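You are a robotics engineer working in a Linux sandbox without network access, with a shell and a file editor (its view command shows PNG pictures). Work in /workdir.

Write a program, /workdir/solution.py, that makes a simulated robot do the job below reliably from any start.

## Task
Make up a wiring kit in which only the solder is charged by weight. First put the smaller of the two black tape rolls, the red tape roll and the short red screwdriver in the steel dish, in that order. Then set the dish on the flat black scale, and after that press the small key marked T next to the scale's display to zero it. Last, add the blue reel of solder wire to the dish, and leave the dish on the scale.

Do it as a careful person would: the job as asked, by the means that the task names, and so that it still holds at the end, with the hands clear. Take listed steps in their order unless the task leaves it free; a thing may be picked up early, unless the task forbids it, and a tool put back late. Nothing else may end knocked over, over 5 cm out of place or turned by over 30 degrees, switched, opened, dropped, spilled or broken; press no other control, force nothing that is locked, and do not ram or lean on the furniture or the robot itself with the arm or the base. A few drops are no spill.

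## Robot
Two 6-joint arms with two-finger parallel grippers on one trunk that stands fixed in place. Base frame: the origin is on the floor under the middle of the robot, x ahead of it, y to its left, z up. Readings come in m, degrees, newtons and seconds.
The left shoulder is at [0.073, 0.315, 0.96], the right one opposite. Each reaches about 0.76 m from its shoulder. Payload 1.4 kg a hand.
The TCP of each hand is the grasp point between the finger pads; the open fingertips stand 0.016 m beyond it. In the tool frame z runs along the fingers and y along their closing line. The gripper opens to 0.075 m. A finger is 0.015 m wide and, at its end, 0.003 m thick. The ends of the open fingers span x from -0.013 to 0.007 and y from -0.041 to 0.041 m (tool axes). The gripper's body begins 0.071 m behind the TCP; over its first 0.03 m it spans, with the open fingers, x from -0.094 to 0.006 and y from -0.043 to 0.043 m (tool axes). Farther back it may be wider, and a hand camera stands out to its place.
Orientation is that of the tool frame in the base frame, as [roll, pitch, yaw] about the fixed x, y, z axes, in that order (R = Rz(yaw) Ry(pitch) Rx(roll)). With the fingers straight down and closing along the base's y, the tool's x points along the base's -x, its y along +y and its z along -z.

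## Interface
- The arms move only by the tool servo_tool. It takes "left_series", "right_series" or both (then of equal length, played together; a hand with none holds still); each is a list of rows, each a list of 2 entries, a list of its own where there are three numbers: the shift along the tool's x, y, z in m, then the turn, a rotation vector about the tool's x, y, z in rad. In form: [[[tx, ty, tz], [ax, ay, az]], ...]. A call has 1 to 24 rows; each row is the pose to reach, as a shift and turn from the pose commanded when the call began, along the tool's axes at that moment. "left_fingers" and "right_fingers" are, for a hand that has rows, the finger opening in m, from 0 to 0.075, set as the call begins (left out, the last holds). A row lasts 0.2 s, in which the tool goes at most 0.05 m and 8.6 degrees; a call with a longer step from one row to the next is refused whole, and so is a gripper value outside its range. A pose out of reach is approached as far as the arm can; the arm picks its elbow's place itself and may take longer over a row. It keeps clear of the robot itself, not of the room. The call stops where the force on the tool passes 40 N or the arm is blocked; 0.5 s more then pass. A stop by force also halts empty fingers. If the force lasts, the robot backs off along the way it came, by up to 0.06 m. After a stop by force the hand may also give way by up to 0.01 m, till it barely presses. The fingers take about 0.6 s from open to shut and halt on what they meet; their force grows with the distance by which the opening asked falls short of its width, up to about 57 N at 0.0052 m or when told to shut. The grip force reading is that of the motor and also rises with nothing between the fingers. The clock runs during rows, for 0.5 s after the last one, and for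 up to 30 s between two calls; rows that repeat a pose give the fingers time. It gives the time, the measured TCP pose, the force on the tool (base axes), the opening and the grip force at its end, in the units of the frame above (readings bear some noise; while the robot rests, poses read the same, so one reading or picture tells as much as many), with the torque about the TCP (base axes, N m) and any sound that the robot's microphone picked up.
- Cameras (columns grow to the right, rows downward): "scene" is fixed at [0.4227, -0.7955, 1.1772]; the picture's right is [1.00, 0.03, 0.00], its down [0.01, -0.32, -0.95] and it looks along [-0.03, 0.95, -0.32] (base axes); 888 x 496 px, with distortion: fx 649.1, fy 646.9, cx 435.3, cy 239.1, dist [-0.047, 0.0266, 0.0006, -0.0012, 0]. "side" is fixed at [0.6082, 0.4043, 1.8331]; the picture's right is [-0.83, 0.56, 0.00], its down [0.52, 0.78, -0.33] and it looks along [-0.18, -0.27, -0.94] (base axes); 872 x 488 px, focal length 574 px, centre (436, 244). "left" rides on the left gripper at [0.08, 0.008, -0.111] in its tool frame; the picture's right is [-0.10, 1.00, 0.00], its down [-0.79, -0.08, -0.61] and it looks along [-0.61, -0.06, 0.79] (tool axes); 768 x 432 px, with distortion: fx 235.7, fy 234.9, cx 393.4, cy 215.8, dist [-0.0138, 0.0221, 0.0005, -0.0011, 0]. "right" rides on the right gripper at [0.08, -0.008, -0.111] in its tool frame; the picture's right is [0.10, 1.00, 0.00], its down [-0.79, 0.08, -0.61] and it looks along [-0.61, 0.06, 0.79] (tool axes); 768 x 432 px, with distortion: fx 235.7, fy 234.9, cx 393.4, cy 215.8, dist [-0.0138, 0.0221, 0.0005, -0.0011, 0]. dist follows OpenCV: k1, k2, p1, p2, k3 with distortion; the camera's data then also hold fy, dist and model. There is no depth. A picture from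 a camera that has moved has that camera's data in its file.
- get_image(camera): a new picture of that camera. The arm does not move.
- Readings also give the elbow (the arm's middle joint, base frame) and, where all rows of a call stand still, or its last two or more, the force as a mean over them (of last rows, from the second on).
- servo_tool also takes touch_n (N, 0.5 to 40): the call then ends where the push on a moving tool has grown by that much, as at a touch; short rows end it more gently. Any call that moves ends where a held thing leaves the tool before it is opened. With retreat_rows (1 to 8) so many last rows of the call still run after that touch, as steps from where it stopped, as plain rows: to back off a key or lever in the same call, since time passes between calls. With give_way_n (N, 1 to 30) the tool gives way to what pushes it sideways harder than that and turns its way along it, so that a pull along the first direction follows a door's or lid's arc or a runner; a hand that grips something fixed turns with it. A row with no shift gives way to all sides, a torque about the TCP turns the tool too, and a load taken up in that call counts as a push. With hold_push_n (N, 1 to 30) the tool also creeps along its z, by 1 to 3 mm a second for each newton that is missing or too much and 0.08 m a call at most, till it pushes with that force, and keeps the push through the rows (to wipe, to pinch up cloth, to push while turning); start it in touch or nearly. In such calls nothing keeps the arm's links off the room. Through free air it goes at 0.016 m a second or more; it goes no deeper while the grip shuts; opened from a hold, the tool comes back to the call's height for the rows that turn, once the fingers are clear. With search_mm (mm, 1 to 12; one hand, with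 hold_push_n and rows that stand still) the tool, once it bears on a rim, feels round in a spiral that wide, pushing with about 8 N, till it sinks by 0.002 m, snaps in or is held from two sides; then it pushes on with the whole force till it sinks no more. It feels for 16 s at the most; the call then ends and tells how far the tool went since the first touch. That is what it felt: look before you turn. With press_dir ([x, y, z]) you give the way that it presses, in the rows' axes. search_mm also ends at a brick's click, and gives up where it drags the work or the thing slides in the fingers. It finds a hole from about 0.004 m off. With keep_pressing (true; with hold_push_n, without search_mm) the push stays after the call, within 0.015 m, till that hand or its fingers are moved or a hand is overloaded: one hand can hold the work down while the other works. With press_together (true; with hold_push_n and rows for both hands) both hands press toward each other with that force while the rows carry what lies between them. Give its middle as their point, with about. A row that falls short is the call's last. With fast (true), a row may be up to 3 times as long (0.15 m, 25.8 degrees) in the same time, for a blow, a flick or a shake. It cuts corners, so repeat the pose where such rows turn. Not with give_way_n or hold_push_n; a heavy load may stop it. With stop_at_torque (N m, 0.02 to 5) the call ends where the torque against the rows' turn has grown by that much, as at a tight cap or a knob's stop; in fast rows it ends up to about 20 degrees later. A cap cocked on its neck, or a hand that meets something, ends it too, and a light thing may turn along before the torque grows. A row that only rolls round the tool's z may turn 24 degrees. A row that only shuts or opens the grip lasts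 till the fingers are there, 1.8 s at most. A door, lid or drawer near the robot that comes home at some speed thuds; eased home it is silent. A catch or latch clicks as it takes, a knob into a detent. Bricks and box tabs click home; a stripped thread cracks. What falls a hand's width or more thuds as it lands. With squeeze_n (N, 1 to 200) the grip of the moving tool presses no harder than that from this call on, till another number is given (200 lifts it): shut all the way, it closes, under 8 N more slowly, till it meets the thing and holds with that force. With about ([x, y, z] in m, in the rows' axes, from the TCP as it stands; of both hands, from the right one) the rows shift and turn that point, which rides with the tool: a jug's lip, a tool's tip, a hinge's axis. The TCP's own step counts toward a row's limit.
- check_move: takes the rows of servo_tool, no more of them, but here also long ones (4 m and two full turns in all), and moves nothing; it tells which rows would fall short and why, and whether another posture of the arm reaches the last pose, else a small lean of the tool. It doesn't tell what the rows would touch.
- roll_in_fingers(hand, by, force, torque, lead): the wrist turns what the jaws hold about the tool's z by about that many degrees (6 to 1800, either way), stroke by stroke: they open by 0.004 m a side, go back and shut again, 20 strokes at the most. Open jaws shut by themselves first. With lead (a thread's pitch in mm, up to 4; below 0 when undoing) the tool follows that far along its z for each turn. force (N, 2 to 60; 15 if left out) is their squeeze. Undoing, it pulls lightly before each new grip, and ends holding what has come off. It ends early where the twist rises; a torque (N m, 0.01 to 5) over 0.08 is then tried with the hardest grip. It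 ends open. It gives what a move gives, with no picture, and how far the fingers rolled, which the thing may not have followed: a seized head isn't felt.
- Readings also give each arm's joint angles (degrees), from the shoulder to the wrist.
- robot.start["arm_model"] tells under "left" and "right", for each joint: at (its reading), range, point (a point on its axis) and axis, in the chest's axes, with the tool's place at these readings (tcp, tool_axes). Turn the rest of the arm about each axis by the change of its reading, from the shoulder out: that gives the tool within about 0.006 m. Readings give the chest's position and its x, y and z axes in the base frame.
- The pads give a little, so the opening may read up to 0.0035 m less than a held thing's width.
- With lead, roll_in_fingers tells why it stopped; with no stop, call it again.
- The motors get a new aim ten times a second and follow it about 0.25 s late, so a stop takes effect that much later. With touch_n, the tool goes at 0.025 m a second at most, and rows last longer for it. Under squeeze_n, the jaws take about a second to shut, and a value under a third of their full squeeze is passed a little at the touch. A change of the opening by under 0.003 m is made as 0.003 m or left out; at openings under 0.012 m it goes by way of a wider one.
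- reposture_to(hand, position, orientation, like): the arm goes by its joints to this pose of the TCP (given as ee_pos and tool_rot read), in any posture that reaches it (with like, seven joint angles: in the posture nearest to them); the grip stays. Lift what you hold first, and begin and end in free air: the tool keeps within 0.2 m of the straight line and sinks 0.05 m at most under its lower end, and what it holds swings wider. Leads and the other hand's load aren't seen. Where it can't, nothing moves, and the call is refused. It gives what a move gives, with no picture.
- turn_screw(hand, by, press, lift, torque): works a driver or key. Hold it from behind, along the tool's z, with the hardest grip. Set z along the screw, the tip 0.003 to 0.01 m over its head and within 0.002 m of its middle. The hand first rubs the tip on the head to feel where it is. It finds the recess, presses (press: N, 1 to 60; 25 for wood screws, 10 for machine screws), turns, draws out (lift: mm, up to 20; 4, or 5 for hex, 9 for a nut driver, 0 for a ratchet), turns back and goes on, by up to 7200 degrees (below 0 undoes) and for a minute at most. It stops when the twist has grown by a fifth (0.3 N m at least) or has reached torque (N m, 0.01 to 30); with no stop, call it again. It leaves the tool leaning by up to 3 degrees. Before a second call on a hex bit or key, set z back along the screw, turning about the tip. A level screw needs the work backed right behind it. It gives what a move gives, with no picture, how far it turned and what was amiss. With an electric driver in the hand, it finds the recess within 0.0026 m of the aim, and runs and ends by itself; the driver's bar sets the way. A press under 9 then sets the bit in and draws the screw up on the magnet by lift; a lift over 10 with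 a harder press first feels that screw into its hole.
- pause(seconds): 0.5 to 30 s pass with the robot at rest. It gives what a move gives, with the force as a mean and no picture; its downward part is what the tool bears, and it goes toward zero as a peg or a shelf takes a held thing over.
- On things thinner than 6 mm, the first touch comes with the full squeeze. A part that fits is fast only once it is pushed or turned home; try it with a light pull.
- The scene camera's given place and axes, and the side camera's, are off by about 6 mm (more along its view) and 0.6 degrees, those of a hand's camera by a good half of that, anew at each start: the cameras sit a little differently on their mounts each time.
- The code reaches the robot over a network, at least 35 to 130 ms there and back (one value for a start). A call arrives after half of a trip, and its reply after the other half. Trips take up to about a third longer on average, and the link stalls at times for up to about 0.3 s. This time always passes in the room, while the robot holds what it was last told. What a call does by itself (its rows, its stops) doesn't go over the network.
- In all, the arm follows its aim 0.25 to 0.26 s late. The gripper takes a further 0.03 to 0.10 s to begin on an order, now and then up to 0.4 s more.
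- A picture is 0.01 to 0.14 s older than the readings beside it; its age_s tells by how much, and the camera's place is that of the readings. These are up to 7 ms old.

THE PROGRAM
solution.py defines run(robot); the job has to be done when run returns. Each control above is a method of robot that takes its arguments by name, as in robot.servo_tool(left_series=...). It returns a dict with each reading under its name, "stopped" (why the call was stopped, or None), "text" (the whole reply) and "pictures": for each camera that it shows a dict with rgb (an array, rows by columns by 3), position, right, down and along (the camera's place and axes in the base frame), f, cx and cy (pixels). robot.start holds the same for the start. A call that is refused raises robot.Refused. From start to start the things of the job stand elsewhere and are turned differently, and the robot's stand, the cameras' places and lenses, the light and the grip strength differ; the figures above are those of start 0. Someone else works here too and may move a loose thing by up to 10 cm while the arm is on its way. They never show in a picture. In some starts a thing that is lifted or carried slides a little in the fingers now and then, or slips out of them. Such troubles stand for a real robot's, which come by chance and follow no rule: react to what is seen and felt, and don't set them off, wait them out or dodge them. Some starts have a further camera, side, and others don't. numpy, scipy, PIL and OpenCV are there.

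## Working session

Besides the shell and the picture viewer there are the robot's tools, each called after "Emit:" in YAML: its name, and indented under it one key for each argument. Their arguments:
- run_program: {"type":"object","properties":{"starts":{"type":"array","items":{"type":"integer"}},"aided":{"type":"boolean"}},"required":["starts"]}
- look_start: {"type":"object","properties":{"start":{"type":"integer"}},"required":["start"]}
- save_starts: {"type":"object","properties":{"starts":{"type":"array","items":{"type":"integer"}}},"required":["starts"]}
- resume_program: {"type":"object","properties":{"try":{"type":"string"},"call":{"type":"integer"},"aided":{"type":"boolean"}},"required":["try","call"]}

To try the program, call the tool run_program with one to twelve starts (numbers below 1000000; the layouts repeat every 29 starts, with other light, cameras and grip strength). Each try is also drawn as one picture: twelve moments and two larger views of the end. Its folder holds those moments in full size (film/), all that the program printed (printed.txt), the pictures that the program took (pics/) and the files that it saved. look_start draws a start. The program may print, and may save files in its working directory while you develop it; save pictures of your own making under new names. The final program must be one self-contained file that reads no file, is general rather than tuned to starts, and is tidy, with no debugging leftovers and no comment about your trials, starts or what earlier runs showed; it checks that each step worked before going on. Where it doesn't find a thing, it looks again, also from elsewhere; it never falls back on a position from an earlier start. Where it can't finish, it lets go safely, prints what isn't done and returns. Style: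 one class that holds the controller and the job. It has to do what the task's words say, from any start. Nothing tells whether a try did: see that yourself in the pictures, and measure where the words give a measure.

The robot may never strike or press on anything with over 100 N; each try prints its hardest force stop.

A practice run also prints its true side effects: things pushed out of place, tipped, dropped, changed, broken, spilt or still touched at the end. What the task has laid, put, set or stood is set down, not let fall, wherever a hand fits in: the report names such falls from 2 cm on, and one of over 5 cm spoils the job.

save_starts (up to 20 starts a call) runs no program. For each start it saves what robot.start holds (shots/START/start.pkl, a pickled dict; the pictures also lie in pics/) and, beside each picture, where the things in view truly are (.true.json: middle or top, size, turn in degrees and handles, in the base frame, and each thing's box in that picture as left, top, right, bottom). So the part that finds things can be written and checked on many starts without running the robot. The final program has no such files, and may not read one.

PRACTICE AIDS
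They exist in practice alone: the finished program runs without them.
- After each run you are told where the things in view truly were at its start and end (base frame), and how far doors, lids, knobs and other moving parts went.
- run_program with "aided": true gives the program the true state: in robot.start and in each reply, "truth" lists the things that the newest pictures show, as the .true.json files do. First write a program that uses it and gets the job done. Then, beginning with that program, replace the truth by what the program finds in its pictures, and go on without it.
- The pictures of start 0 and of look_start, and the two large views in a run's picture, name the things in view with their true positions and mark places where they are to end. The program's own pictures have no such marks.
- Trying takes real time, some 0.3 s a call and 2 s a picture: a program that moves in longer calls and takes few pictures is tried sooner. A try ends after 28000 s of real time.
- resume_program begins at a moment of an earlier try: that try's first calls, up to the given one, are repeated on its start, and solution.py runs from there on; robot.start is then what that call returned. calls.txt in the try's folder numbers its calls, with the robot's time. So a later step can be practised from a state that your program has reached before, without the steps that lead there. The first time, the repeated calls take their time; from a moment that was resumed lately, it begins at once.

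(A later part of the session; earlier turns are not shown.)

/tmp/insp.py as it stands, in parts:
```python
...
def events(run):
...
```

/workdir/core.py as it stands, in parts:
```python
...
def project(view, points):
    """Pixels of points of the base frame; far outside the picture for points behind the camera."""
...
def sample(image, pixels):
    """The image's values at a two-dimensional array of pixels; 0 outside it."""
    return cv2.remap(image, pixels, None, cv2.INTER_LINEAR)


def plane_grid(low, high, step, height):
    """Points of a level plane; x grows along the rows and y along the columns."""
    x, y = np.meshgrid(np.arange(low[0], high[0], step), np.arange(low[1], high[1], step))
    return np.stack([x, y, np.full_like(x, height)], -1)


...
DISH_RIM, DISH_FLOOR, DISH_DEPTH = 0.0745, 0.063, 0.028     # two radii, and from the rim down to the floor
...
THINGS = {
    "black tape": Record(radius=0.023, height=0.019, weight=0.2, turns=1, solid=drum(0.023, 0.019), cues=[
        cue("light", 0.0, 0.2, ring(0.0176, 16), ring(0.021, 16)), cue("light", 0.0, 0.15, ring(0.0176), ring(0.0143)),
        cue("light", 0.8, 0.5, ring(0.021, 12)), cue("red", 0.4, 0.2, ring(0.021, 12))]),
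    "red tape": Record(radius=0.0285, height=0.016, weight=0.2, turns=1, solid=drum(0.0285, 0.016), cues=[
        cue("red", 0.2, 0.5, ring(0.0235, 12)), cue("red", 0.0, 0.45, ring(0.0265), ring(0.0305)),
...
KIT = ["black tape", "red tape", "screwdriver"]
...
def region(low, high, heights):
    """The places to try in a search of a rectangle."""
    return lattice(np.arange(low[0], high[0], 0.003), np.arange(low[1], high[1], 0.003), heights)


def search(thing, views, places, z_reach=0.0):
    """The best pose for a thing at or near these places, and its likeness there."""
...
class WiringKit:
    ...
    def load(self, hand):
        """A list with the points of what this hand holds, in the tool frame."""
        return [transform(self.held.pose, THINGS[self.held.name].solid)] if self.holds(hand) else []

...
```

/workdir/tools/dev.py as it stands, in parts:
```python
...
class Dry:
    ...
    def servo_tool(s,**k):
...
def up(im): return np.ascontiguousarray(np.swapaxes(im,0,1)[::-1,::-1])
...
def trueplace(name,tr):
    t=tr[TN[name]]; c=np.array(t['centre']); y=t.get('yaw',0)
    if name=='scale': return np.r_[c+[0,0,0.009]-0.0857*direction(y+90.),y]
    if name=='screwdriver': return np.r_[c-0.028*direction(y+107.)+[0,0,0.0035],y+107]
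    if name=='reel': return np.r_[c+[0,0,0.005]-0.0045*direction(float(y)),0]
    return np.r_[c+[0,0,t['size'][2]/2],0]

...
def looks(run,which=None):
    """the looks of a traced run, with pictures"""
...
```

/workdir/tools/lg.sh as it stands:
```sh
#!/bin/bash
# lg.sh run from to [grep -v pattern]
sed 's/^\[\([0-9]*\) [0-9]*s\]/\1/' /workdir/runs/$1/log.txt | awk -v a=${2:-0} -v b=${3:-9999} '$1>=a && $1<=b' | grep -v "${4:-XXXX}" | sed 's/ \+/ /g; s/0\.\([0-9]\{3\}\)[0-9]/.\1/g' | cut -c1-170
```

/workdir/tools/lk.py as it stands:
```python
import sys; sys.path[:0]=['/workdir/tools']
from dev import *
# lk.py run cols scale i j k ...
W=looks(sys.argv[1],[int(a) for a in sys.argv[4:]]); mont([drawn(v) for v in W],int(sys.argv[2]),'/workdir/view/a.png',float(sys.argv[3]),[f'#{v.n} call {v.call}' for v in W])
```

```bash
cd /workdir && cat > /tmp/dt.py <<'EOF'
import sys,pickle,glob,os,numpy as np
for d in sorted(glob.glob('/workdir/runs/01[589]_start*')):
    if not os.path.exists(d+'/looks.pkl'): continue
    class R:pass
    Ls=pickle.load(open(d+'/looks.pkl','rb'))
    for l in Ls:
        if l['held'] is not None and l['held'].name=='dish':
            t=l['truth']; c=np.array(t['steel parts dish']['centre'])
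            print(os.path.basename(d),l['call'],'tilt',t['steel parts dish'].get('tilt'),'gap',l['gap'],[ (n[:3],t[n]['call'],int(1e3*np.linalg.norm((np.array(t[n]['centre'])-c)[:2])),int(1e3*(t[n]['centre'][2]-c[2]))) for n in('black tape','red tape','short screwdriver')])
EOF
python3 /tmp/dt.py; bash tools/lg.sh 019_start71 164 196 'XXX' | cut -c1-150
```

```text
015_start3 173 tilt 3 gap 0.0053 [('bla', 173, 35, 4), ('red', 173, 30, 1), ('sho', 173, 13, 21)]
015_start3 176 tilt 3 gap 0.0053 [('bla', 176, 35, 4), ('red', 176, 31, 1), ('sho', 176, 14, 20)]
015_start3 182 tilt 2 gap 0.0053 [('bla', 182, 34, 3), ('red', 182, 30, 1), ('sho', 182, 15, 21)]
015_start3 185 tilt 0 gap 0.0053 [('bla', 185, 35, 2), ('red', 185, 31, 1), ('sho', 185, 15, 20)]
015_start34 158 tilt 0 gap 0.003 [('bla', 158, 33, 3), ('red', 158, 31, 2), ('sho', 158, 20, 21)]
015_start35 173 tilt 2 gap 0.0034 [('bla', 173, 21, 3), ('red', 173, 32, 0), ('sho', 173, 7, 20)]
015_start35 175 tilt 2 gap 0.0034 [('bla', 175, 21, 3), ('red', 175, 33, 0), ('sho', 175, 7, 21)]
015_start35 177 tilt 3 gap 0.0034 [('bla', 177, 21, 4), ('red', 177, 32, -1), ('sho', 177, 7, 20)]
015_start35 181 tilt 2 gap 0.0034 [('bla', 181, 21, 3), ('red', 181, 33, 0), ('sho', 181, 7, 20)]
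015_start41 171 tilt 3 gap 0.0042 [('bla', 171, 37, 2), ('red', 171, 31, 3), ('sho', 171, 24, 21)]
015_start41 174 tilt 3 gap 0.0042 [('bla', 174, 37, 1), ('red', 174, 30, 2), ('sho', 174, 24, 20)]
015_start41 176 tilt 2 gap 0.0042 [('bla', 176, 37, 1), ('red', 176, 30, 1), ('sho', 176, 24, 19)]
015_start41 182 tilt 3 gap 0.0042 [('bla', 182, 37, 2), ('red', 182, 30, 3), ('sho', 182, 24, 21)]
015_start46 185 tilt 6 gap 0.0044 [('bla', 185, 32, 5), ('red', 185, 32, 4), ('sho', 185, 19, 23)]
015_start47 226 tilt 2 gap 0.0033 [('bla', 226, 34, 4), ('red', 226, 31, 2), ('sho', 226, 13, 21)]
015_start47 228 tilt 3 gap 0.0033 [('bla', 228, 35, 3), ('red', 228, 32, 1), ('sho', 228, 13, 21)]
015_start47 232 tilt 2 gap 0.0033 [('bla', 232, 35, 4), ('red', 232, 32, 3), ('sho', 232, 14, 21)]
015_start47 235 tilt 2 gap 0.0033 [('bla', 235, 35, 3), ('red', 235, 31, 2), ('sho', 235, 13, 21)]
015_start52 206 tilt 3 gap 0.0034 [('bla', 206, 33, 3), ('red', 206, 30, 3), ('sho', 206, 21, 21)]
018_start62 206 tilt 2 gap 0.0027 [('bla', 206, 32, 3), ('red', 206, 32, 1), ('sho', 206, 19, 21)]
018_start66 192 tilt 2 gap 0.0042 [('bla', 192, 38, 3), ('red', 192, 30, 2), ('sho', 192, 21, 21)]
018_start68 189 tilt 4 gap 0.0024 [('bla', 189, 34, 3), ('red', 189, 32, 4), ('sho', 189, 20, 22)]
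018_start69 157 tilt 2 gap 0.0048 [('bla', 157, 35, 3), ('red', 157, 29, 3), ('sho', 157, 24, 21)]
018_start71 167 tilt 2 gap 0.0043 [('bla', 167, 34, 1), ('red', 167, 30, 2), ('sho', 167, 18, 20)]
018_start72 183 tilt 3 gap 0.0047 [('bla', 183, 38, 3), ('red', 183, 29, 2), ('sho', 183, 13, 21)]
018_start73 152 tilt 3 gap 0.0045 [('bla', 152, 38, 2), ('red', 152, 521, -73), ('sho', 152, 344, -73)]
018_start77 165 tilt 3 gap 0.0031 [('bla', 165, 34, 2), ('red', 165, 30, 2), ('sho', 165, 18, 21)]
018_start83 166 tilt 5 gap 0.0025 [('bla', 166, 38, 1), ('red', 166, 22, 3), ('sho', 166, 17, 21)]
018_start84 173 tilt 2 gap 0.0035 [('bla', 173, 38, 3), ('red', 173, 202, -58), ('sho', 173, 173, -75)]
018_start84 216 tilt 1 gap 0.0044 [('bla', 216, 36, 3), ('red', 216, 211, -55), ('sho', 216, 182, -72)]
019_start47 174 tilt 3 gap 0.0024 [('bla', 174, 36, 2), ('red', 174, 29, 3), ('sho', 174, 39, 2)]
019_start60 155 tilt 3 gap 0.0042 [('bla', 155, 38, 2), ('red', 155, 27, 2), ('sho', 155, 17, 21)]
019_start71 181 tilt 2 gap 0.0037 [('bla', 181, 36, 1), ('red', 181, 33, 2), ('sho', 181, 28, 36)]
019_start73 173 tilt 5 gap 0.0027 [('bla', 173, 31, 2), ('red', 173, 30, 4), ('sho', 173, 19, 22)]
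019_start74 238 tilt 4 gap 0.0025 [('bla', 238, 22, 19), ('red', 238, 29, 2), ('sho', 238, 37, 1)]
019_start84 149 tilt 2 gap 0.0035 [('bla', 149, 32, 3), ('red', 149, 32, 2), ('sho', 149, 21, 21)]
164 look left -> #11 s16 q3=90 res=[-1.3 0.2 -0.2 -0. 0.1 -0.2]
164 search dish [.422,.271,.800 y0 t0,0] 0.80 views 2
164 find left dish -> <2> [.422,.271,.800 y-0 t0,-2]
164 refine black tape [.459,.257,.791 y-50 t-0,0] 0.75 shift [0.4 0.3 0. ]
164 refine red tape [.426,.302,.789 y50 t0,0] 0.40 shift [ 1. -0.6 0. ]
164 search red tape [.424,.302,.789 y0 t0,0] 0.41 views 2
164 refine screwdriver [.423,.307,.802 y-46 t0,-0] 0.67 shift [-0.9 2.3 0. ]
164 >move_dish 
164 >pick dish 
164 >approach dish 
164 plan_pinch -> left (.355,.283,.791 h74 lean32 tilt16) .030 
165 travel left (.340,.287,.836 h74 lean32 tilt16) -> n=1 off=[ 1.9 -0.2 1.7]
166 fingers left .030 -> gap .029 0.0
166 settle left (.340,.287,.836 h74 lean32 tilt16) .003 -> [-0.9 0.1 0.3] n=0 lag=[-0.9 0.1 0.3] F=[1.2, 0.1, 1.3]
167 look left -> #12 s0 q3=148 res=[0. 0. 0. 0. 0. 0.]
167 refine dish [.425,.272,.800 y-0 t0,-2] 0.56 shift [3.4 0.6 0. ]
167 confirm dish -> True 
169 settle left (.348,.286,.819 h74 lean32 tilt16) .002 .020 -> [-0.5 -0.9 0.4] n=2 lag=[-2.3 -0.3 -1.8] F=[2.7, -2.0, 0.7]
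170 settle left (.354,.284,.803 h74 lean32 tilt16) .002 .020 -> [0.7 0.6 0.3] n=1 lag=[-1.6 0.4 -1.6] F=[0.0, 1.5, -0.4]
171 settle left (.358,.283,.791 h74 lean32 tilt16) -> [ 0.3 -0.3 0.3] n=1 lag=[-1.3 0. -1.3] F=[0.2, -0.2, 3.5]
171 lower left (.358,.283,.791 h74 lean32 tilt16) .020 -> -.000 
172 fingers left .012 -> gap .011 0.1
173 fingers left .008 -> gap .007 0.1
174 fingers left 0 -> gap .004 58.3
175 >approach scale 
175 plan_release <(6, 36, 4, 4)> scale -> left (.390,-.160,.809 h34 lean32 tilt16) .016 
178 travel left (.390,-.160,.854 h34 lean32 tilt16) -> n=3 off=[-1.4 2.3 4.7]
180 settle left (.390,-.160,.854 h34 lean32 tilt16) .003 -> [0.2 1.1 0.6] n=2 lag=[ 14.1 -13.2 21.8] F=[-4.2, 7.2, -3.6]
181 look left -> #13 s17 q3=50 res=[-3.5 -0.8 -1.7 0.1 0.2 -0. ]
181 refine ? [.492,-.308,.777 y25 t0,0] 0.51 shift [-1.9 2.8 0. ]
181 confirm scale -> True 
181 >set_down left (.390,-.160,.809 h34 lean32 tilt16) .030 .050
186 settle left (.390,-.160,.835 h34 lean32 tilt16) .002 .020 -> [-0.5 -0.6 0.4] n=5 lag=[ 15.4 -16.4 32.9] F=[3.8, -7.0, -3.9]
188 settle left (.390,-.160,.819 h34 lean32 tilt16) .002 .020 -> [ 0.8 -1.2 0.7] n=2 lag=[ 15.3 -17.1 26.4] F=[0.5, -1.7, -2.5]
191 settle left (.390,-.160,.807 h34 lean32 tilt16) -> [-2.7 2.8 -6.2] n=3 lag=[ 12.3 -13.1 5.3] F=[-7.6, 14.5, 0.6]
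191 lower left (.390,-.160,.807 h34 lean32 tilt16) .020 -> .006 
193 fingers left .030 -> gap .029 0.1
195 fingers left .075 -> gap 0.075 0.1
195 >inspect_dish left
195 >find left dish
196 travel left (.416,-.155,.897 h6 lean15 tilt24) -> n=1 off=[-1.5 0.1 -1.9]
```

```bash
cd /workdir && python3 tools/lk.py 019_start71 2 0.9 11 12 13 14; python3 - <<'EOF'
import pickle,numpy as np
L=pickle.load(open('/workdir/runs/019_start71/log.pkl','rb'))
for i in range(172,195):
    n,k,r=L[i]
    if n=='servo_tool': print(i,len(k.get('left_series',[])),r['time_s'],r['left_ee_pos'],r['left_tool_rot'],r['left_finger_gap'],r['left_contact_force'],[l for l in r['text'].split('\n') if 'sound' in l or 'heard' in l])
EOF
```

```text
172 1 299.9 [0.3572, 0.2895, 0.7925] [-158.2, 32.6, -94.8] 0.0118 [-0.8, -0.8, 0.4] []
173 1 301.2 [0.3572, 0.2892, 0.7924] [-158.2, 32.6, -94.9] 0.0076 [-0.3, -0.1, 0.9] []
174 1 302.2 [0.354, 0.2892, 0.791] [-159.2, 32.6, -95.6] 0.0046 [-0.6, -0.5, 0.8] []
175 14 305.6 [0.3499, 0.291, 0.8367] [-160.2, 32.9, -96.1] 0.004 [-0.5, 0.5, -6.5] []
176 17 309.9 [0.3301, 0.21, 0.9403] [-160.0, 32.7, -104.5] 0.0041 [2.0, -2.6, -3.7] []
177 17 313.9 [0.3657, -0.0432, 0.9471] [-158.1, 32.6, -126.8] 0.0041 [-3.6, 7.8, -5.7] []
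178 16 317.6 [0.3913, -0.1562, 0.8651] [-158.4, 33.0, -135.3] 0.0037 [-4.6, 6.8, -3.1] []
179 1 318.5 [0.3932, -0.1612, 0.8635] [-157.3, 32.1, -134.8] 0.0037 [0.4, -1.3, -2.8] []
180 1 319.3 [0.3926, -0.1596, 0.8598] [-158.2, 32.3, -135.3] 0.0037 [-4.2, 7.2, -3.6] []
182 3 320.9 [0.3964, -0.1582, 0.8465] [-158.1, 32.4, -135.0] 0.0037 [0.7, -0.6, -1.6] []
183 1 321.8 [0.395, -0.1564, 0.8331] [-158.4, 32.6, -135.6] 0.0037 [3.5, -6.4, -5.3] []
184 2 322.8 [0.396, -0.1571, 0.8411] [-158.4, 32.5, -135.2] 0.0037 [-0.9, 2.6, -5.1] []
185 1 323.6 [0.3959, -0.1573, 0.8411] [-158.4, 32.5, -135.3] 0.0037 [-2.4, 3.9, -4.7] []
186 1 324.6 [0.3968, -0.1573, 0.8428] [-158.1, 32.8, -135.1] 0.0037 [3.8, -7.0, -3.9] []
187 2 325.6 [0.3971, -0.1584, 0.8345] [-157.4, 32.6, -134.7] 0.0037 [0.1, -1.4, -2.6] []
188 1 326.4 [0.3956, -0.1568, 0.8264] [-157.6, 32.6, -134.9] 0.0037 [0.5, -1.7, -2.5] []
189 2 327.4 [0.3966, -0.158, 0.8228] [-157.5, 32.7, -134.9] 0.0037 [-4.9, 9.4, -1.4] []
190 1 328.2 [0.3964, -0.1593, 0.8223] [-157.4, 32.6, -134.9] 0.0037 [-3.8, 6.2, 0.5] []
191 1 329.1 [0.399, -0.1609, 0.8214] [-156.9, 32.5, -134.5] 0.0037 [-7.6, 14.5, 0.6] []
192 7 331.3 [0.3979, -0.1604, 0.821] [-157.1, 32.4, -134.7] 0.0037 [-3.0, 8.1, -0.1] []
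193 1 332.7 [0.3973, -0.1614, 0.8212] [-157.0, 32.4, -134.7] 0.0297 [0.4, -0.8, 0.0] []
194 9 335.1 [0.3878, -0.1469, 0.8625] [-157.7, 32.5, -135.2] 0.0297 [-0.6, 2.7, -2.2] []
```

View /workdir/view/a.png

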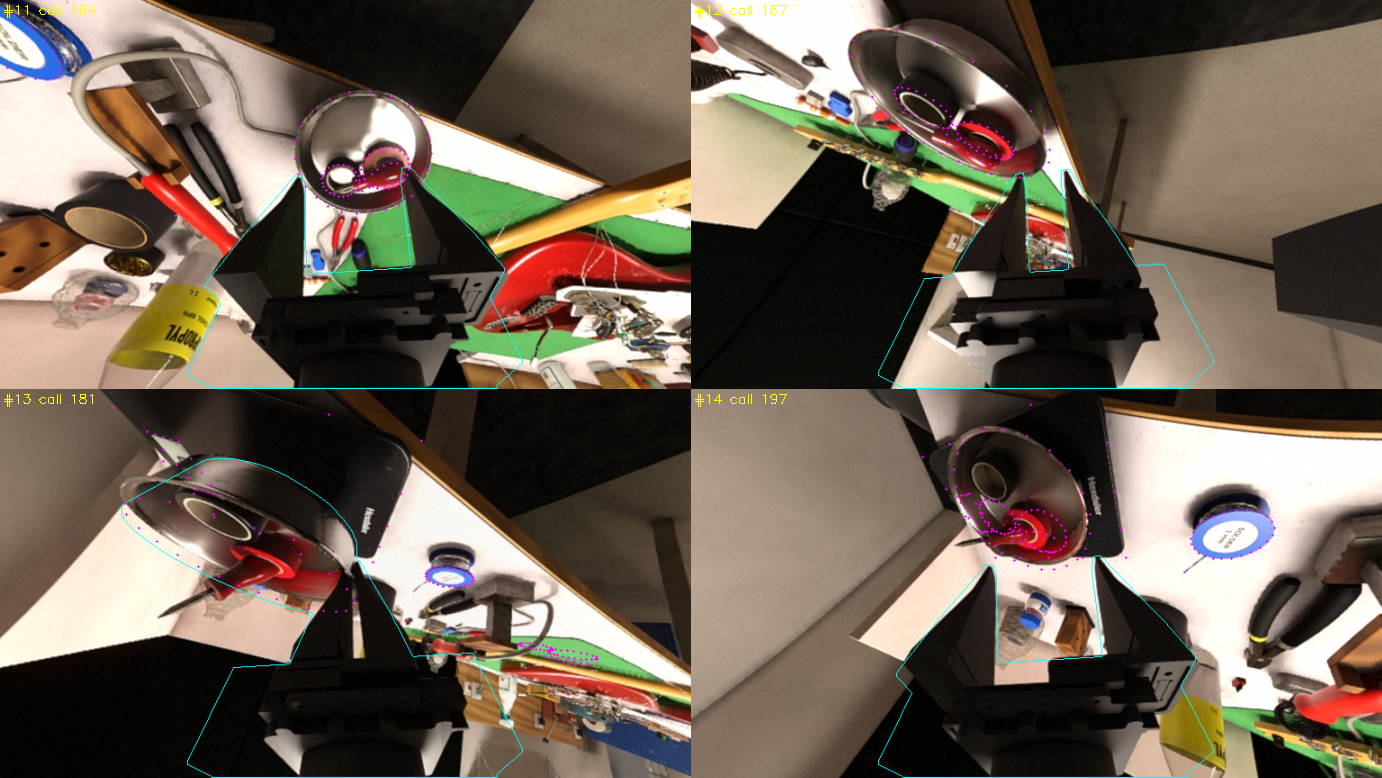

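```bash
cd /workdir && sed -n 170,176p runs/019_start71/calls.txt | cut -c1-200; cat tools/hook.py; cat > /tmp/replay.py <<'EOF'
import pickle, numpy as np
RUN,A,B='019_start71',172,181
def show(i,r):
    t={}
    for x in r.get('truth') or []:
        n=x['name']
        if n=='insulating tape': n='black' if max(x['size'][:2])<0.05 else 'red'
        t[n]=x
    d=t.get('steel parts dish')
    if d: print(i,'dish',d['centre'],d.get('yaw'),'tilt',d.get('tilt'),*[f'{n[:5]} {np.round(1e3*(np.array(t[n]["centre"])-d["centre"]))} t{t[n].get("tilt")}' for n in('black','red','short screwdriver') if n in t])
def run(robot):
    L=pickle.load(open(f'/workdir/runs/{RUN}/log.pkl','rb'))
    show(0,robot.get_image(camera='left'))
    for i in range(A,B):
        n,k,r=L[i]
        if n!='servo_tool': continue
        r=robot.servo_tool(**k); print(i,r['left_finger_gap'],end=' ')
        show(i,robot.get_image(camera='left'))
EOF
cp /tmp/replay.py solution.py
```

```text
170 297.9 s servo_tool
171 298.9 s servo_tool
172 299.9 s servo_tool
173 301.2 s servo_tool
174 302.2 s servo_tool
175 305.6 s servo_tool
176 309.9 s servo_tool
# development only: records every call of the robot
import pickle, time, numpy as np
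class Recorder:
    def __init__(s,robot):
        s._r=robot; s.Refused=robot.Refused; s.start=robot.start; s.log=[('start',{},robot.start)]; s.truth={}
        s._see(robot.start); s.out=open('log.txt','w'); s.t0=time.time()
    def _see(s,r):
        for t in r.get('truth') or []:
            n=t['name']
            if n=='insulating tape': n='black tape' if t['size'][0]<0.05 else 'red tape'
            s.truth[n]=dict(t,call=len(s.log)-1)
    def note(s,*a): print(f'[{len(s.log)-1} {time.time()-s.t0:.0f}s]',*a,file=s.out,flush=True)
    def __getattr__(s,name):
        f=getattr(s._r,name)
        def g(**k):
            r=f(**k); s.log.append((name,k,r)); s._see(r); return r
        return g
    def save(s):
        L=[]
        for n,k,r in s.log:
            r=dict(r); r['pictures']={c:{a:b for a,b in p.items() if a!='rgb'} for c,p in (r.get('pictures') or {}).items()}; L.append((n,k,r))
        pickle.dump(L,open('log.pkl','wb'))
def load(run):
    import cv2
    L=pickle.load(open(run+'/log.pkl','rb'))
    import glob
    F={c:sorted(glob.glob(f'{run}/pics/*_{c}.png'),key=lambda f:int(f.split('/')[-1].split('_')[0])) for c in ('left','right','side','scene')}
    for i,(n,k,r) in enumerate(L):
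        for c,p in r['pictures'].items():
            if F[c]: p['rgb']=cv2.imread(F[c].pop(0))[...,::-1].copy()
    return L
class Replay:
    class Refused(Exception): pass
    class End(BaseException): pass
    def __init__(s,run,stop=None):
        s.L=load(run); s.start=s.L[0][2]; s.i=0; s.stop=stop or len(s.L)-1; s.truth={}; s.log=[0]; s._see(s.start)
    _see=Recorder._see
    def note(s,*a): print(f'[{s.i}]',*a)
    def __getattr__(s,name):
        if name.startswith('_'): raise AttributeError(name)
        def g(**k):
            if s.i>=s.stop: raise Replay.End
            s.i+=1; s.log.append(0); n,_,r=s.L[s.i]; assert n==name,(s.i,n,name); s._see(r); return r
        return g
```

Emit:
resume_program:
  try: "019_start71"
  call: 171
  aided: true

```text
start 71: the program ran to its end; ended at 319 s after 19 calls; force stops 0; side effects: parts dish is still touched; stubby is still touched; picture: runs/020_start71/film.png
truly, at the start (base frame, m): insulating tape middle [0.543, 0.258, 0.786], turned -90.0 degrees; steel parts dish middle [0.424, 0.277, 0.783], turned -92.0 degrees; insulating tape middle [0.552, 0.245, 0.768], turned -90.0 degrees; short screwdriver middle [0.732, 0.253, 0.77], turned -99.0 degrees; kitchen scale middle [0.464, -0.227, 0.769], turned 24.0 degrees; kitchen scale tare button middle [0.55, -0.283, 0.779], slid to -0.0 (shut 0.0, open 0.002); solder reel middle [0.433, -0.024, 0.783], turned 7.0 degrees; handle rest middle [0.439, 0.08, 0.808], turned -152.0 degrees; guitar string middle [0.502, 0.527, 0.777]; guitar string middle [0.501, 0.459, 0.767]; guitar string middle [0.488, 0.703, 0.815]; guitar string middle [0.491, 0.707, 0.813]; guitar string middle [0.483, 0.716, 0.814]; soldering iron middle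 [0.559, 0.145, 0.837], turned 28.0 degrees; guitar string middle [0.543, 0.541, 0.776]; guitar neck middle [0.579, 0.51, 0.781], turned -33.0 degrees
truly, at the end (base frame, m): insulating tape middle [0.422, -0.262, 0.851], turned -179.0 degrees; steel parts dish middle [0.432, -0.215, 0.837], turned -140.0 degrees; insulating tape middle [0.465, -0.216, 0.84], turned -97.0 degrees; short screwdriver middle [0.395, -0.214, 0.84], turned 174.0 degrees; kitchen scale middle [0.464, -0.227, 0.769], turned 24.0 degrees; kitchen scale tare button middle [0.55, -0.283, 0.779], slid to -0.0 (shut 0.0, open 0.002); solder reel middle [0.433, -0.024, 0.783], turned 7.0 degrees; handle rest middle [0.439, 0.08, 0.808], turned -152.0 degrees; cloth tape middle [0.629, -0.004, 0.784], turned -90.0 degrees; lid middle [0.692, -0.209, 0.824], turned -155.0 degrees; slip-joint pliers handle middle [0.545, 0.096, 0.768], turned to 0.0 degrees (shut 0.0, open 28.0); flux jar middle [0.692, -0.209, 0.794], turned -155.0 degrees; soldering iron middle [0.566, 0.147, 0.836], turned 29.0 degrees; slip-joint pliers middle [0.555, 0.122, 0.768], turned -155.0 degrees; drilling block middle [0.716, -0.119, 0.802], turned -152.0 degrees; long spring middle [0.656, 0.067, 0.764], turned -55.0 degrees
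truly, parts that move: kitchen scale tare button slides from 0 (shut) to 2 (open) mm: -0 at the start, -0 to -0 on the way, -0 at the end; sixth tuner key turns from 0 (shut) to 360 (open) degrees: -0 at the start, -0 to -0 on the way, -0 at the end; long-nose pliers handle turns from 0 (shut) to 28 (open) degrees: -0 at the start, -0 to -0 on the way, -0 at the end; fifth tuner key turns from 0 (shut) to 360 (open) degrees: -0 at the start, -0 to -0 on the way, -0 at the end; slip-joint pliers handle turns from 0 (shut) to 28 (open) degrees: 0 at the start, 0 to 0 on the way, 0 at the end; second tuner key turns from 0 (shut) to 360 (open) degrees: -0 at the start, -0 to -0 on the way, -0 at the end; fourth tuner key turns from 0 (shut) to 360 (open) degrees: -0 at the start, -0 to -0 on the way, -0 at the end
0 dish [0.424, 0.277, 0.783] -92.0 tilt 2 black [ 36. -14.   1.] t2 red [ 3. 32.  2.] t2 short [22. 11. 20.] t90
172 0.0118 172 dish [0.424, 0.277, 0.783] -92.0 tilt 2 black [ 36. -14.   1.] t2 red [ 3. 32.  2.] t2 short [22. 11. 20.] t90
173 0.0076 173 dish [0.424, 0.277, 0.783] -92.0 tilt 2 black [ 36. -14.   1.] t2 red [ 3. 32.  2.] t2 short [22. 11. 20.] t90
174 0.0046 174 dish [0.421, 0.275, 0.783] -94.0 tilt 2 black [ 34. -16.   3.] t2 red [ 5. 31.  2.] t2 short [20.  8. 21.] t91
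175 0.004 175 dish [0.416, 0.274, 0.819] -99.0 tilt 2 black [ 34. -35.  14.] t89 red [25. 21.  2.] t2 short [-10. -14.   4.] t81
176 0.0039 176 dish [0.392, 0.183, 0.922] -107.0 tilt 2 black [ 29. -37.  14.] t88 red [28. 16.  2.] t2 short [-11. -12.   4.] t81
177 0.0039 177 dish [0.413, -0.092, 0.927] -130.0 tilt 2 black [  2. -48.  14.] t89 red [32.  5.  2.] t2 short [-21.  -5.   3.] t81
178 0.0036 178 dish [0.431, -0.212, 0.843] -140.0 tilt 3 black [-10. -48.  13.] t88 red [32. -1.  3.] t3 short [-37.   1.   2.] t80
179 0.0036 179 dish [0.433, -0.217, 0.843] -140.0 tilt 3 black [-10. -47.  13.] t89 red [32. -1.  2.] t3 short [-37.   1.   1.] t81
180 0.0036 180 dish [0.432, -0.215, 0.837] -140.0 tilt 3 black [-10. -47.  14.] t88 red [33. -1.  3.] t3 short [-37.   1.   3.] t81
```

```bash
cd /workdir && cat > /tmp/replay2.py <<'EOF'
import pickle, numpy as np
RUN='019_start71'
def show(i,r):
    t={}
    for x in r.get('truth') or []:
        n=x['name']
        if n=='insulating tape': n='black' if max(x['size'][:2])<0.05 else 'red'
        t[n]=x
    d=t.get('steel parts dish')
    if d: print(i,'dish',d['centre'],d.get('yaw'),'tilt',d.get('tilt'),d.get('foot_top_z'),*[f'{n[:5]} {np.round(1e3*(np.array(t[n]["centre"])-d["centre"]))} t{t[n].get("tilt")}' for n in('black','red','short screwdriver') if n in t])
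def run(robot):
    L=pickle.load(open(f'/workdir/runs/{RUN}/log.pkl','rb'))
    for i in (172,173,174): robot.servo_tool(**L[i][1])
    show(0,robot.get_image(camera='left'))
    rows=np.array(L[175][1]['left_series'])
    print((rows[:,0]*1e3).round(1).tolist(), np.degrees(rows[-1,1]))
    last=np.zeros((2,3))
    for j,row in enumerate(rows):
        r=robot.servo_tool(left_series=[(row-last).tolist()]); last=row
        print(r['left_ee_pos'],r['left_finger_gap'],r['left_contact_force'],end=' ')
        show(j,robot.get_image(camera='left'))
EOF
cp /tmp/replay2.py solution.py
```

```text
(no output)
```

Emit:
resume_program:
  try: "019_start71"
  call: 171
  aided: true

```text
start 71: the program ran to its end; ended at 315 s after 32 calls; force stops 0; side effects: parts dish is still touched; picture: runs/021_start71/film.png
truly, at the start (base frame, m): insulating tape middle [0.543, 0.258, 0.786], turned -90.0 degrees; steel parts dish middle [0.424, 0.277, 0.783], turned -92.0 degrees; insulating tape middle [0.552, 0.245, 0.768], turned -90.0 degrees; short screwdriver middle [0.732, 0.253, 0.77], turned -99.0 degrees; kitchen scale middle [0.464, -0.227, 0.769], turned 24.0 degrees; kitchen scale tare button middle [0.55, -0.283, 0.779], slid to -0.0 (shut 0.0, open 0.002); solder reel middle [0.433, -0.024, 0.783], turned 7.0 degrees; handle rest middle [0.439, 0.08, 0.808], turned -152.0 degrees; guitar string middle [0.502, 0.527, 0.777]; guitar string middle [0.501, 0.459, 0.767]; guitar string middle [0.488, 0.703, 0.815]; guitar string middle [0.491, 0.707, 0.813]; guitar string middle [0.483, 0.716, 0.814]; soldering iron middle [0.559, 0.145, 0.837], turned 28.0 degrees; guitar string middle [0.543, 0.541, 0.776]; guitar neck middle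 [0.579, 0.51, 0.781], turned -33.0 degrees
truly, at the end (base frame, m): insulating tape middle [0.446, 0.261, 0.828], turned -143.0 degrees; steel parts dish middle [0.412, 0.277, 0.826], turned -94.0 degrees; insulating tape middle [0.416, 0.308, 0.829], turned -43.0 degrees; short screwdriver middle [0.432, 0.285, 0.847], turned -141.0 degrees; kitchen scale middle [0.464, -0.227, 0.769], turned 24.0 degrees; kitchen scale tare button middle [0.55, -0.283, 0.779], slid to -0.0 (shut 0.0, open 0.002); solder reel middle [0.433, -0.024, 0.783], turned 7.0 degrees; handle rest middle [0.439, 0.08, 0.808], turned -152.0 degrees; guitar string middle [0.501, 0.459, 0.767]; soldering iron middle [0.566, 0.147, 0.836], turned 29.0 degrees; long-nose pliers handle middle [0.598, 0.298, 0.766], turned to -0.0 degrees (shut 0.0, open 28.0); long-nose pliers middle [0.618, 0.314, 0.766], turned -174.0 degrees; slip-joint pliers middle [0.555, 0.122, 0.768], turned -155.0 degrees; tape scrap middle [0.597, 0.232, 0.766], turned -90.0 degrees; slip-joint pliers handle middle [0.545, 0.096, 0.768], turned to 0.0 degrees (shut 0.0, open 28.0); guitar string middle [0.502, 0.527, 0.777]
truly, parts that move: kitchen scale tare button slides from 0 (shut) to 2 (open) mm: -0 at the start, -0 to -0 on the way, -0 at the end; long-nose pliers handle turns from 0 (shut) to 28 (open) degrees: -0 at the start, -0 to -0 on the way, -0 at the end; slip-joint pliers handle turns from 0 (shut) to 28 (open) degrees: 0 at the start, 0 to 0 on the way, 0 at the end
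38 -3.53868664]
[0.3543, 0.2898, 0.791] 0.0046 [-2.5, 0.5, -1.1] 0 dish [0.421, 0.275, 0.783] -94.0 tilt 2 [0.758, 0.808] black [ 35. -16.   3.] t2 red [ 5. 31.  2.] t2 short [20.  8. 21.] t91
[0.3544, 0.2894, 0.791] 0.0046 [0.4, 0.4, -1.0] 1 dish [0.421, 0.275, 0.783] -94.0 tilt 2 [0.758, 0.808] black [ 35. -16.   3.] t2 red [ 5. 31.  2.] t2 short [20.  8. 21.] t91
[0.3546, 0.2894, 0.7912] 0.0046 [3.2, -1.5, -2.4] 2 dish [0.421, 0.275, 0.783] -94.0 tilt 2 [0.758, 0.808] black [ 35. -16.   3.] t2 red [ 5. 31.  2.] t2 short [20.  8. 21.] t91
[0.3546, 0.2895, 0.7912] 0.0046 [0.3, -0.4, -2.4] 3 dish [0.421, 0.275, 0.783] -94.0 tilt 2 [0.758, 0.808] black [ 35. -16.   3.] t2 red [ 5. 31.  2.] t2 short [20.  8. 21.] t91
[0.3549, 0.2902, 0.7913] 0.0046 [-0.4, -0.9, -5.7] 4 dish [0.421, 0.275, 0.783] -94.0 tilt 2 [0.758, 0.808] black [ 35. -16.   3.] t2 red [ 5. 31.  2.] t2 short [20.  8. 21.] t91
[0.3538, 0.2898, 0.792] 0.0046 [2.1, -0.9, -6.0] 5 dish [0.42, 0.276, 0.783] -94.0 tilt 2 [0.758, 0.807] black [ 34. -16.   2.] t2 red [ 4. 31.  2.] t2 short [20.  7. 21.] t91
[0.3506, 0.2907, 0.7972] 0.0046 [1.1, 0.0, -7.6] 6 dish [0.417, 0.276, 0.787] -94.0 tilt 2 [0.763, 0.812] black [ 34. -16.   3.] t2 red [ 4. 31.  3.] t2 short [20.  8. 21.] t91
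[0.3485, 0.291, 0.8045] 0.0046 [0.0, -0.1, -7.4] 7 dish [0.414, 0.277, 0.794] -94.0 tilt 2 [0.77, 0.818] black [ 35. -16.   3.] t2 red [ 5. 31.  3.] t2 short [21.  8. 21.] t90
[0.3477, 0.2914, 0.811] 0.0046 [1.5, -1.1, -8.2] 8 dish [0.413, 0.277, 0.801] -94.0 tilt 2 [0.777, 0.825] black [ 35. -16.   2.] t2 red [ 5. 31.  2.] t2 short [21.  8. 21.] t91
[0.3469, 0.2911, 0.8185] 0.0046 [0.1, 0.8, -5.6] 9 dish [0.413, 0.277, 0.808] -94.0 tilt 2 [0.784, 0.832] black [ 35. -16.   2.] t2 red [ 4. 31.  2.] t2 short [20.  8. 21.] t91
[0.3471, 0.2919, 0.8231] 0.0046 [0.3, -0.7, -8.4] 10 dish [0.413, 0.277, 0.812] -94.0 tilt 2 [0.788, 0.837] black [ 34. -16.   3.] t2 red [ 4. 31.  3.] t2 short [20.  8. 21.] t91
[0.3468, 0.2913, 0.8286] 0.0046 [-0.1, 0.2, -7.2] 11 dish [0.413, 0.277, 0.818] -94.0 tilt 2 [0.794, 0.842] black [ 34. -16.   3.] t2 red [ 4. 31.  3.] t2 short [20.  8. 21.] t91
[0.3459, 0.2923, 0.8324] 0.0046 [2.3, -1.6, -8.5] 12 dish [0.412, 0.277, 0.822] -94.0 tilt 2 [0.798, 0.846] black [ 34. -16.   2.] t2 red [ 4. 31.  2.] t2 short [20.  8. 21.] t90
[0.3457, 0.2916, 0.837] 0.0046 [0.7, 0.0, -6.7] 13 dish [0.412, 0.277, 0.826] -94.0 tilt 2 [0.802, 0.85] black [ 34. -16.   2.] t2 red [ 4. 31.  3.] t2 short [20.  8. 21.] t90
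```

```bash
cd /workdir && cat > /tmp/insp4.py <<'EOF'
import sys; sys.path[:0]=['/workdir/tools']
from dev import *
from multiprocessing import Pool
cv2.setNumThreads(1)
E=pickle.load(open('/workdir/events.pkl','rb'))
ORDER=KIT+['reel']
def one(e):
    P=dict(e['poses']); inside=[n for n in ORDER if norm((P[n]-P['dish'])[:2,3])<DISH_RIM-0.01]
    if len(inside)<3: return []
    V=looks(e['run'],e['idx']); d=e['dish'][:3]
    tr=e['truth']; td=trueplace('dish',tr)[:3]; out=[]
    for n in inside:
        th=THINGS[n]; rel=trueplace(n,tr)[:3]-td
        places=region(d[:2]-.2,d[:2]+.2,e['bench']+th.height+np.array([0,.016])); places=places[norm(places[:,:2]-d[:2],axis=1)>DISH_RIM]
        t=time.time(); sp,ss=search(th,V,places)
        out.append((e['run'],e['idx'][-1],n,norm(rel[:2])<0.07,ss,(sp[:3,3]-d)*1e3,rel*1e3,time.time()-t))
    return out
if __name__=='__main__':
    with Pool(2) as p: O=sum(p.map(one,E),[])
    for n in ORDER:
        A=np.array([o[4] for o in O if o[2]==n and o[3]]); print(n,len(A),(100*np.percentile(A,[50,90,97,100])),np.mean([o[7] for o in O if o[2]==n]))
    for o in O:
        if not o[3] or o[4]>.52: print(*o[:4],f'{o[4]:.2f}',o[5],o[6])
EOF
time python3 /tmp/insp4.py
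```

```text
black tape 71 [54.4 61.4 64.  66.4] 0.45343977457856477
red tape 67 [32.9 38.8 41.4 46.1] 0.1667763696957941
screwdriver 69 [56.8 62.2 64.7 67.9] 0.2858719499143836
reel 22 [43.5 48.7 50.6 51.4] 0.148330265825445
015_start3 11 screwdriver True 0.57 [ 131.5 -196.1  -29.9] [-4.5 24.1  3.5]
015_start3 21 black tape True 0.54 [-139.6  -59.2  -27.1] [-35.    0.   -9.5]
015_start3 28 black tape True 0.54 [-143.   -58.7  -27.1] [-35.    0.   -9.5]
015_start34 11 black tape True 0.54 [183.8  53.9 -24.5] [ 31.  -11.   -9.5]
015_start34 11 screwdriver True 0.68 [159.9  35.  -14. ] [-11.2  23.3   2.5]
015_start34 15 black tape True 0.53 [ 30.2 163.2 -45. ] [ 24.  -23.   -9.5]
015_start34 22 black tape True 0.61 [  17.2 -105.5  -29. ] [ 23.  -25.   -9.5]
015_start34 22 screwdriver True 0.52 [ 56.2  43.1 -50.5] [ 7.  24.2  2.5]
015_start35 11 screwdriver True 0.65 [171.2  30.8 -30.2] [-9.  21.2  2.5]
015_start35 18 black tape True 0.56 [-94.7 -43.4 -42.9] [-16.  -13.   -9.5]
015_start35 18 screwdriver True 0.59 [ 82.3 -33.4 -48.4] [-20.8 -12.9   3.5]
015_start35 26 black tape True 0.62 [-89.9 -11.1 -42.9] [-16.  -17.   -9.5]
015_start35 26 screwdriver True 0.62 [ 72.2  20.9 -32.4] [-20.6 -13.4   2.5]
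015_start41 11 black tape True 0.56 [154.6  47.   -8.8] [ 38.  -10.   -9.5]
015_start41 18 black tape True 0.61 [-77.1 -15.3 -29.5] [-20.  -32.   -9.5]
015_start41 18 screwdriver True 0.55 [ 61.2 -43.5 -35. ] [20.2 -0.5  2.5]
015_start46 11 screwdriver True 0.59 [146.7  24.2 -12.1] [-4.2 27.   2.5]
015_start46 18 black tape True 0.65 [-74.1 -62.4 -43.4] [ 31.  -10.   -9.5]
015_start46 18 screwdriver True 0.56 [ 27.1  64.6 -32.9] [-3.7 26.8  3.5]
015_start46 26 black tape True 0.66 [-74.1 -62.8 -43.4] [32.  -9.  -9.5]
015_start46 26 screwdriver True 0.53 [ 32.3  63.6 -32.9] [-2.2 27.7  2.5]
015_start47 11 black tape True 0.53 [-112.8  -71.6   -8.2] [ 36.  -14.  -10.5]
015_start47 11 screwdriver True 0.60 [171.8  34.1 -29.7] [-2.4 25.1  2.5]
015_start47 25 black tape True 0.59 [-101.1  -13.5  -28.5] [ -4.  -34.   -9.5]
015_start47 25 screwdriver True 0.55 [ 79.    7.8 -50. ] [24.9 10.4  2.5]
015_start47 41 black tape True 0.64 [-109.8    5.9  -28.5] [ -4.  -34.   -9.5]
015_start47 41 screwdriver True 0.58 [ 74.8  20.7 -34. ] [24.9 10.4  2.5]
015_start52 22 black tape True 0.60 [-32.3 -95.8 -27.2] [ 30.  -13.   -9.5]
015_start52 29 black tape True 0.61 [-39.7 -79.9 -43.2] [ 30.  -13.   -9.5]
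015_start52 29 screwdriver True 0.54 [ 29.3  65.7 -32.7] [-4.5 21.6  2.5]
018_start62 15 screwdriver True 0.52 [ 132.5 -198.4  -17. ] [-9.4 24.8  2.5]
018_start62 32 black tape True 0.56 [104.2 -16.3 -39. ] [30.  -1.  -9.5]
018_start62 32 screwdriver True 0.59 [ 24.5  72.5 -28.5] [-14.8  21.2   2.5]
018_start66 14 screwdriver True 0.59 [147.4  20.4 -13.5] [-8.5 21.1  3.5]
018_start66 18 black tape True 0.60 [-102.6  -10.   -27.8] [ 31.  -21.   -9.5]
018_start66 18 screwdriver True 0.59 [ 36.8  65.1 -33.3] [-6.5 22.6  2.5]
018_start66 24 black tape True 0.61 [-105.3  -10.7  -43.8] [ 31.  -20.   -9.5]
018_start66 24 screwdriver True 0.60 [ 37.1  65.7 -33.3] [-6.5 22.6  2.5]
018_start68 11 screwdriver True 0.62 [174.1  27.4 -29.9] [-13.6  24.7   2.5]
018_start68 18 black tape True 0.61 [-95.5  41.1 -27.8] [ 15.  -30.   -9.5]
018_start68 24 black tape True 0.56 [-89.1   9.7 -43.8] [ 15.  -30.   -9.5]
018_start68 24 screwdriver True 0.57 [ 39.3  65.3 -33.3] [ 6.9 25.7  2.5]
018_start69 11 black tape True 0.55 [-85.9 -41.5 -23.1] [ 33.  -13.  -10.5]
018_start69 11 screwdriver True 0.59 [145.9  26.7 -12.6] [-1.9 22.7  2.5]
018_start69 21 black tape True 0.56 [  39.8 -109.7  -43.7] [ 15.  -31.   -9.5]
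018_start69 21 screwdriver True 0.58 [ 21.5  75.7 -33.2] [ 9.1 17.8  2.5]
018_start71 11 black tape True 0.56 [172.1  78.2  -9.3] [ 33.  -13.  -10.5]
018_start71 11 screwdriver True 0.62 [163.1  31.  -14.8] [-5.6 23.4  2.5]
018_start71 21 black tape True 0.62 [-129.7   60.   -42.8] [ 10.  -34.   -9.5]
018_start71 21 screwdriver True 0.60 [ 59.   50.8 -48.3] [ 4.6 22.6  2.5]
018_start72 11 screwdriver True 0.61 [170.   35.8 -30.5] [-6.8 23.7  2.5]
018_start72 15 black tape True 0.53 [ 73.8  77.  -43.1] [ 13.  -35.   -9.5]
018_start73 16 red tape False 0.26 [183.5   0.  -28.9] [-71. 519. -42.]
018_start73 16 screwdriver False 0.16 [ 13.1 170.8 -31.4] [ 11.2 326.3 -46.5]
018_start73 27 red tape False 0.27 [180.9   0.3 -28.9] [-71. 519. -42.]
018_start73 27 screwdriver False 0.23 [195.4  -4.2 -31.4] [ 11.2 326.3 -46.5]
018_start77 11 screwdriver True 0.62 [168.5  35.1 -29.7] [ 4.9 26.5  3.5]
018_start77 15 black tape True 0.54 [ -50.4 -101.7  -27.5] [ 15.  -31.   -9.5]
018_start77 25 black tape True 0.64 [ -23.  -114.6  -43.5] [ 15.  -31.   -9.5]
018_start77 25 screwdriver True 0.57 [ 42.8  74.7 -49. ] [ 8.4 21.3  2.5]
018_start83 11 screwdriver True 0.57 [ 14.  73. -30.] [ 11.7 -18.3   6.5]
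018_start83 15 black tape True 0.58 [-14.7 163.9 -45. ] [ 16.  -35.   -9.5]
018_start83 25 black tape True 0.61 [ -7.9 -95.  -29. ] [ 17.  -35.   -9.5]
018_start83 25 screwdriver True 0.61 [ 44.9  76.6 -50.5] [ 3.8 14.5  3.5]
018_start84 12 black tape True 0.55 [169.4  51.6 -24.6] [ 30.  -26.  -10.5]
018_start84 12 screwdriver True 0.52 [129.2  22.7 -30.1] [21.8 24.8  5.5]
018_start84 16 black tape True 0.55 [-18.   82.4 -42.2] [ 27.  -26.   -9.5]
018_start84 16 red tape False 0.44 [  3.6 143.9 -29.2] [-34. 189. -24.]
018_start84 16 screwdriver False 0.65 [ 29.6 158.7 -31.7] [123.9  81.1 -45.5]
018_start84 25 black tape True 0.56 [-29.  -97.7 -26.2] [ 24.  -25.   -9.5]
018_start84 25 red tape False 0.33 [ 15.4 192.2 -29.2] [-40. 209. -24.]
018_start84 25 screwdriver False 0.60 [112.3 105.1 -47.7] [117.9 101.1 -45.5]
019_start47 11 black tape True 0.55 [ 148.8 -142.9   -8.9] [ 36.  -13.  -10.5]
019_start47 11 screwdriver True 0.61 [169.   31.5 -30.4] [ 9.9 22.7  2.5]
019_start47 15 black tape True 0.54 [-80.   -5.3 -45.8] [ 35.  -12.   -9.5]
019_start47 21 black tape True 0.54 [-79.1 -10.8 -45.8] [ 32.  -12.   -9.5]
019_start47 21 screwdriver True 0.53 [ 42.8  67.2 -35.3] [-32.2 -33.8 -13.5]
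019_start60 11 screwdriver True 0.60 [148.3  20.4 -14.5] [-8.2 23.3  2.5]
019_start60 15 black tape True 0.59 [ 19.5  90.  -42.6] [ 12.  -37.   -9.5]
019_start60 24 black tape True 0.56 [ 25.9 -87.4 -26.6] [ 12.  -37.   -9.5]
019_start60 24 screwdriver True 0.60 [ 23.8  72.6 -32.1] [ 3.5 20.   2.5]
019_start60 31 black tape True 0.58 [ 47.5 -77.8 -42.6] [ 12.  -37.   -9.5]
019_start60 31 screwdriver True 0.59 [ 34.2  66.7 -32.1] [ 3.5 20.   2.5]
019_start60 33 black tape True 0.54 [  8.  -92.5 -26.6] [ 12.  -37.   -9.5]
019_start60 33 screwdriver True 0.54 [ 71.1  33.2 -32.1] [ 3.5 20.   2.5]
019_start71 11 screwdriver True 0.61 [150.5  22.1 -14.1] [-2.  25.4  2.5]
019_start71 15 black tape True 0.56 [-77.1 -13.7 -28.1] [-21.  -31.   -9.5]
019_start71 15 screwdriver True 0.61 [ 67.1 -26.  -49.6] [ -4.2 -21.8  19.5]
019_start71 22 black tape True 0.52 [-99.9 192.8 -28.1] [-21.  -31.   -9.5]
019_start71 22 screwdriver True 0.61 [ 70.  -20.2 -49.6] [ -4.2 -21.8  19.5]
019_start71 24 black tape True 0.59 [ 71.2 -90.4 -44.1] [-21.  -31.   -9.5]
019_start73 11 screwdriver True 0.56 [167.7  34.8 -30.5] [-7.1 21.   2.5]
019_start73 27 screwdriver True 0.57 [ 38.8  76.3 -47.2] [ 5.6 17.6  2.5]
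019_start74 13 black tape False 0.80 [122.5 -21.1  -8. ] [120.  -21.   -8.5]
019_start74 13 red tape False 0.54 [128.9 -34.2 -27. ] [129. -34. -28.]
019_start74 13 screwdriver True 0.57 [ 164.9 -146.8  -13.5] [-46.    8.2 -15.5]
019_start74 20 black tape False 0.78 [121.8 -20.7  -8. ] [120.  -21.   -8.5]
019_start74 20 red tape False 0.52 [128.  -34.4 -27. ] [129. -34. -28.]
019_start74 20 screwdriver True 0.60 [150.2  20.6 -13.5] [-46.    8.2 -15.5]
019_start74 30 black tape True 0.56 [-62.1 -83.3  -8. ] [-6.  19.   7.5]
019_start74 30 screwdriver True 0.65 [ 49.5  58.  -29.5] [-42.4   8.6 -16.5]
019_start74 34 black tape True 0.54 [-81.9 -31.4 -41.5] [22.   1.   7.5]
019_start74 46 black tape True 0.54 [ 97.5  18.7 -25.5] [22.   1.   7.5]
019_start74 46 screwdriver True 0.63 [ 71.5 -18.9 -31. ] [ 25.9  40.4 -14.5]
019_start84 11 black tape True 0.59 [173.1  78.7  -8.5] [ 31.  -12.   -9.5]
019_start84 11 screwdriver True 0.63 [163.8  31.9 -14. ] [-6.  18.2  5.5]
019_start84 21 black tape True 0.52 [  6.9 -92.7 -40.4] [ 31.  -10.   -9.5]
019_start84 21 screwdriver True 0.53 [ 11.1  69.1 -45.9] [-9.3 22.6  2.5]
real	0m43.992s
user	1m21.905s
sys	0m2.609s
```

```bash
cd /workdir && python3 tools/lk.py 019_start73 2 1.0 0 2 11 12 >/dev/null; python3 - <<'EOF'
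import sys; sys.path[:0]=['/workdir/tools']
from dev import *
ims=[]
for run,idx,n in [('019_start73',[0,2,3,8,9,10],None),('019_start60',[0,2,3,8,10,11],None),('019_start74',[0,1,2,13,30,46],None)]:
    for v in looks(run,idx):
        n='black tape' if v.n<4 and run!='019_start74' else 'screwdriver'
        c=v.poses[n][:3,3]; g=plane_grid(c[:2]-.075,c[:2]+.075,.00065,c[2])
        ims.append(up(sample(v.rgb,project(v,g)))[:230,:230,::-1])
cv2.imwrite('view/a.png',np.vstack([np.hstack(ims[i:i+6]) for i in range(0,18,6)]))
EOF
```

```text
(no output)
```

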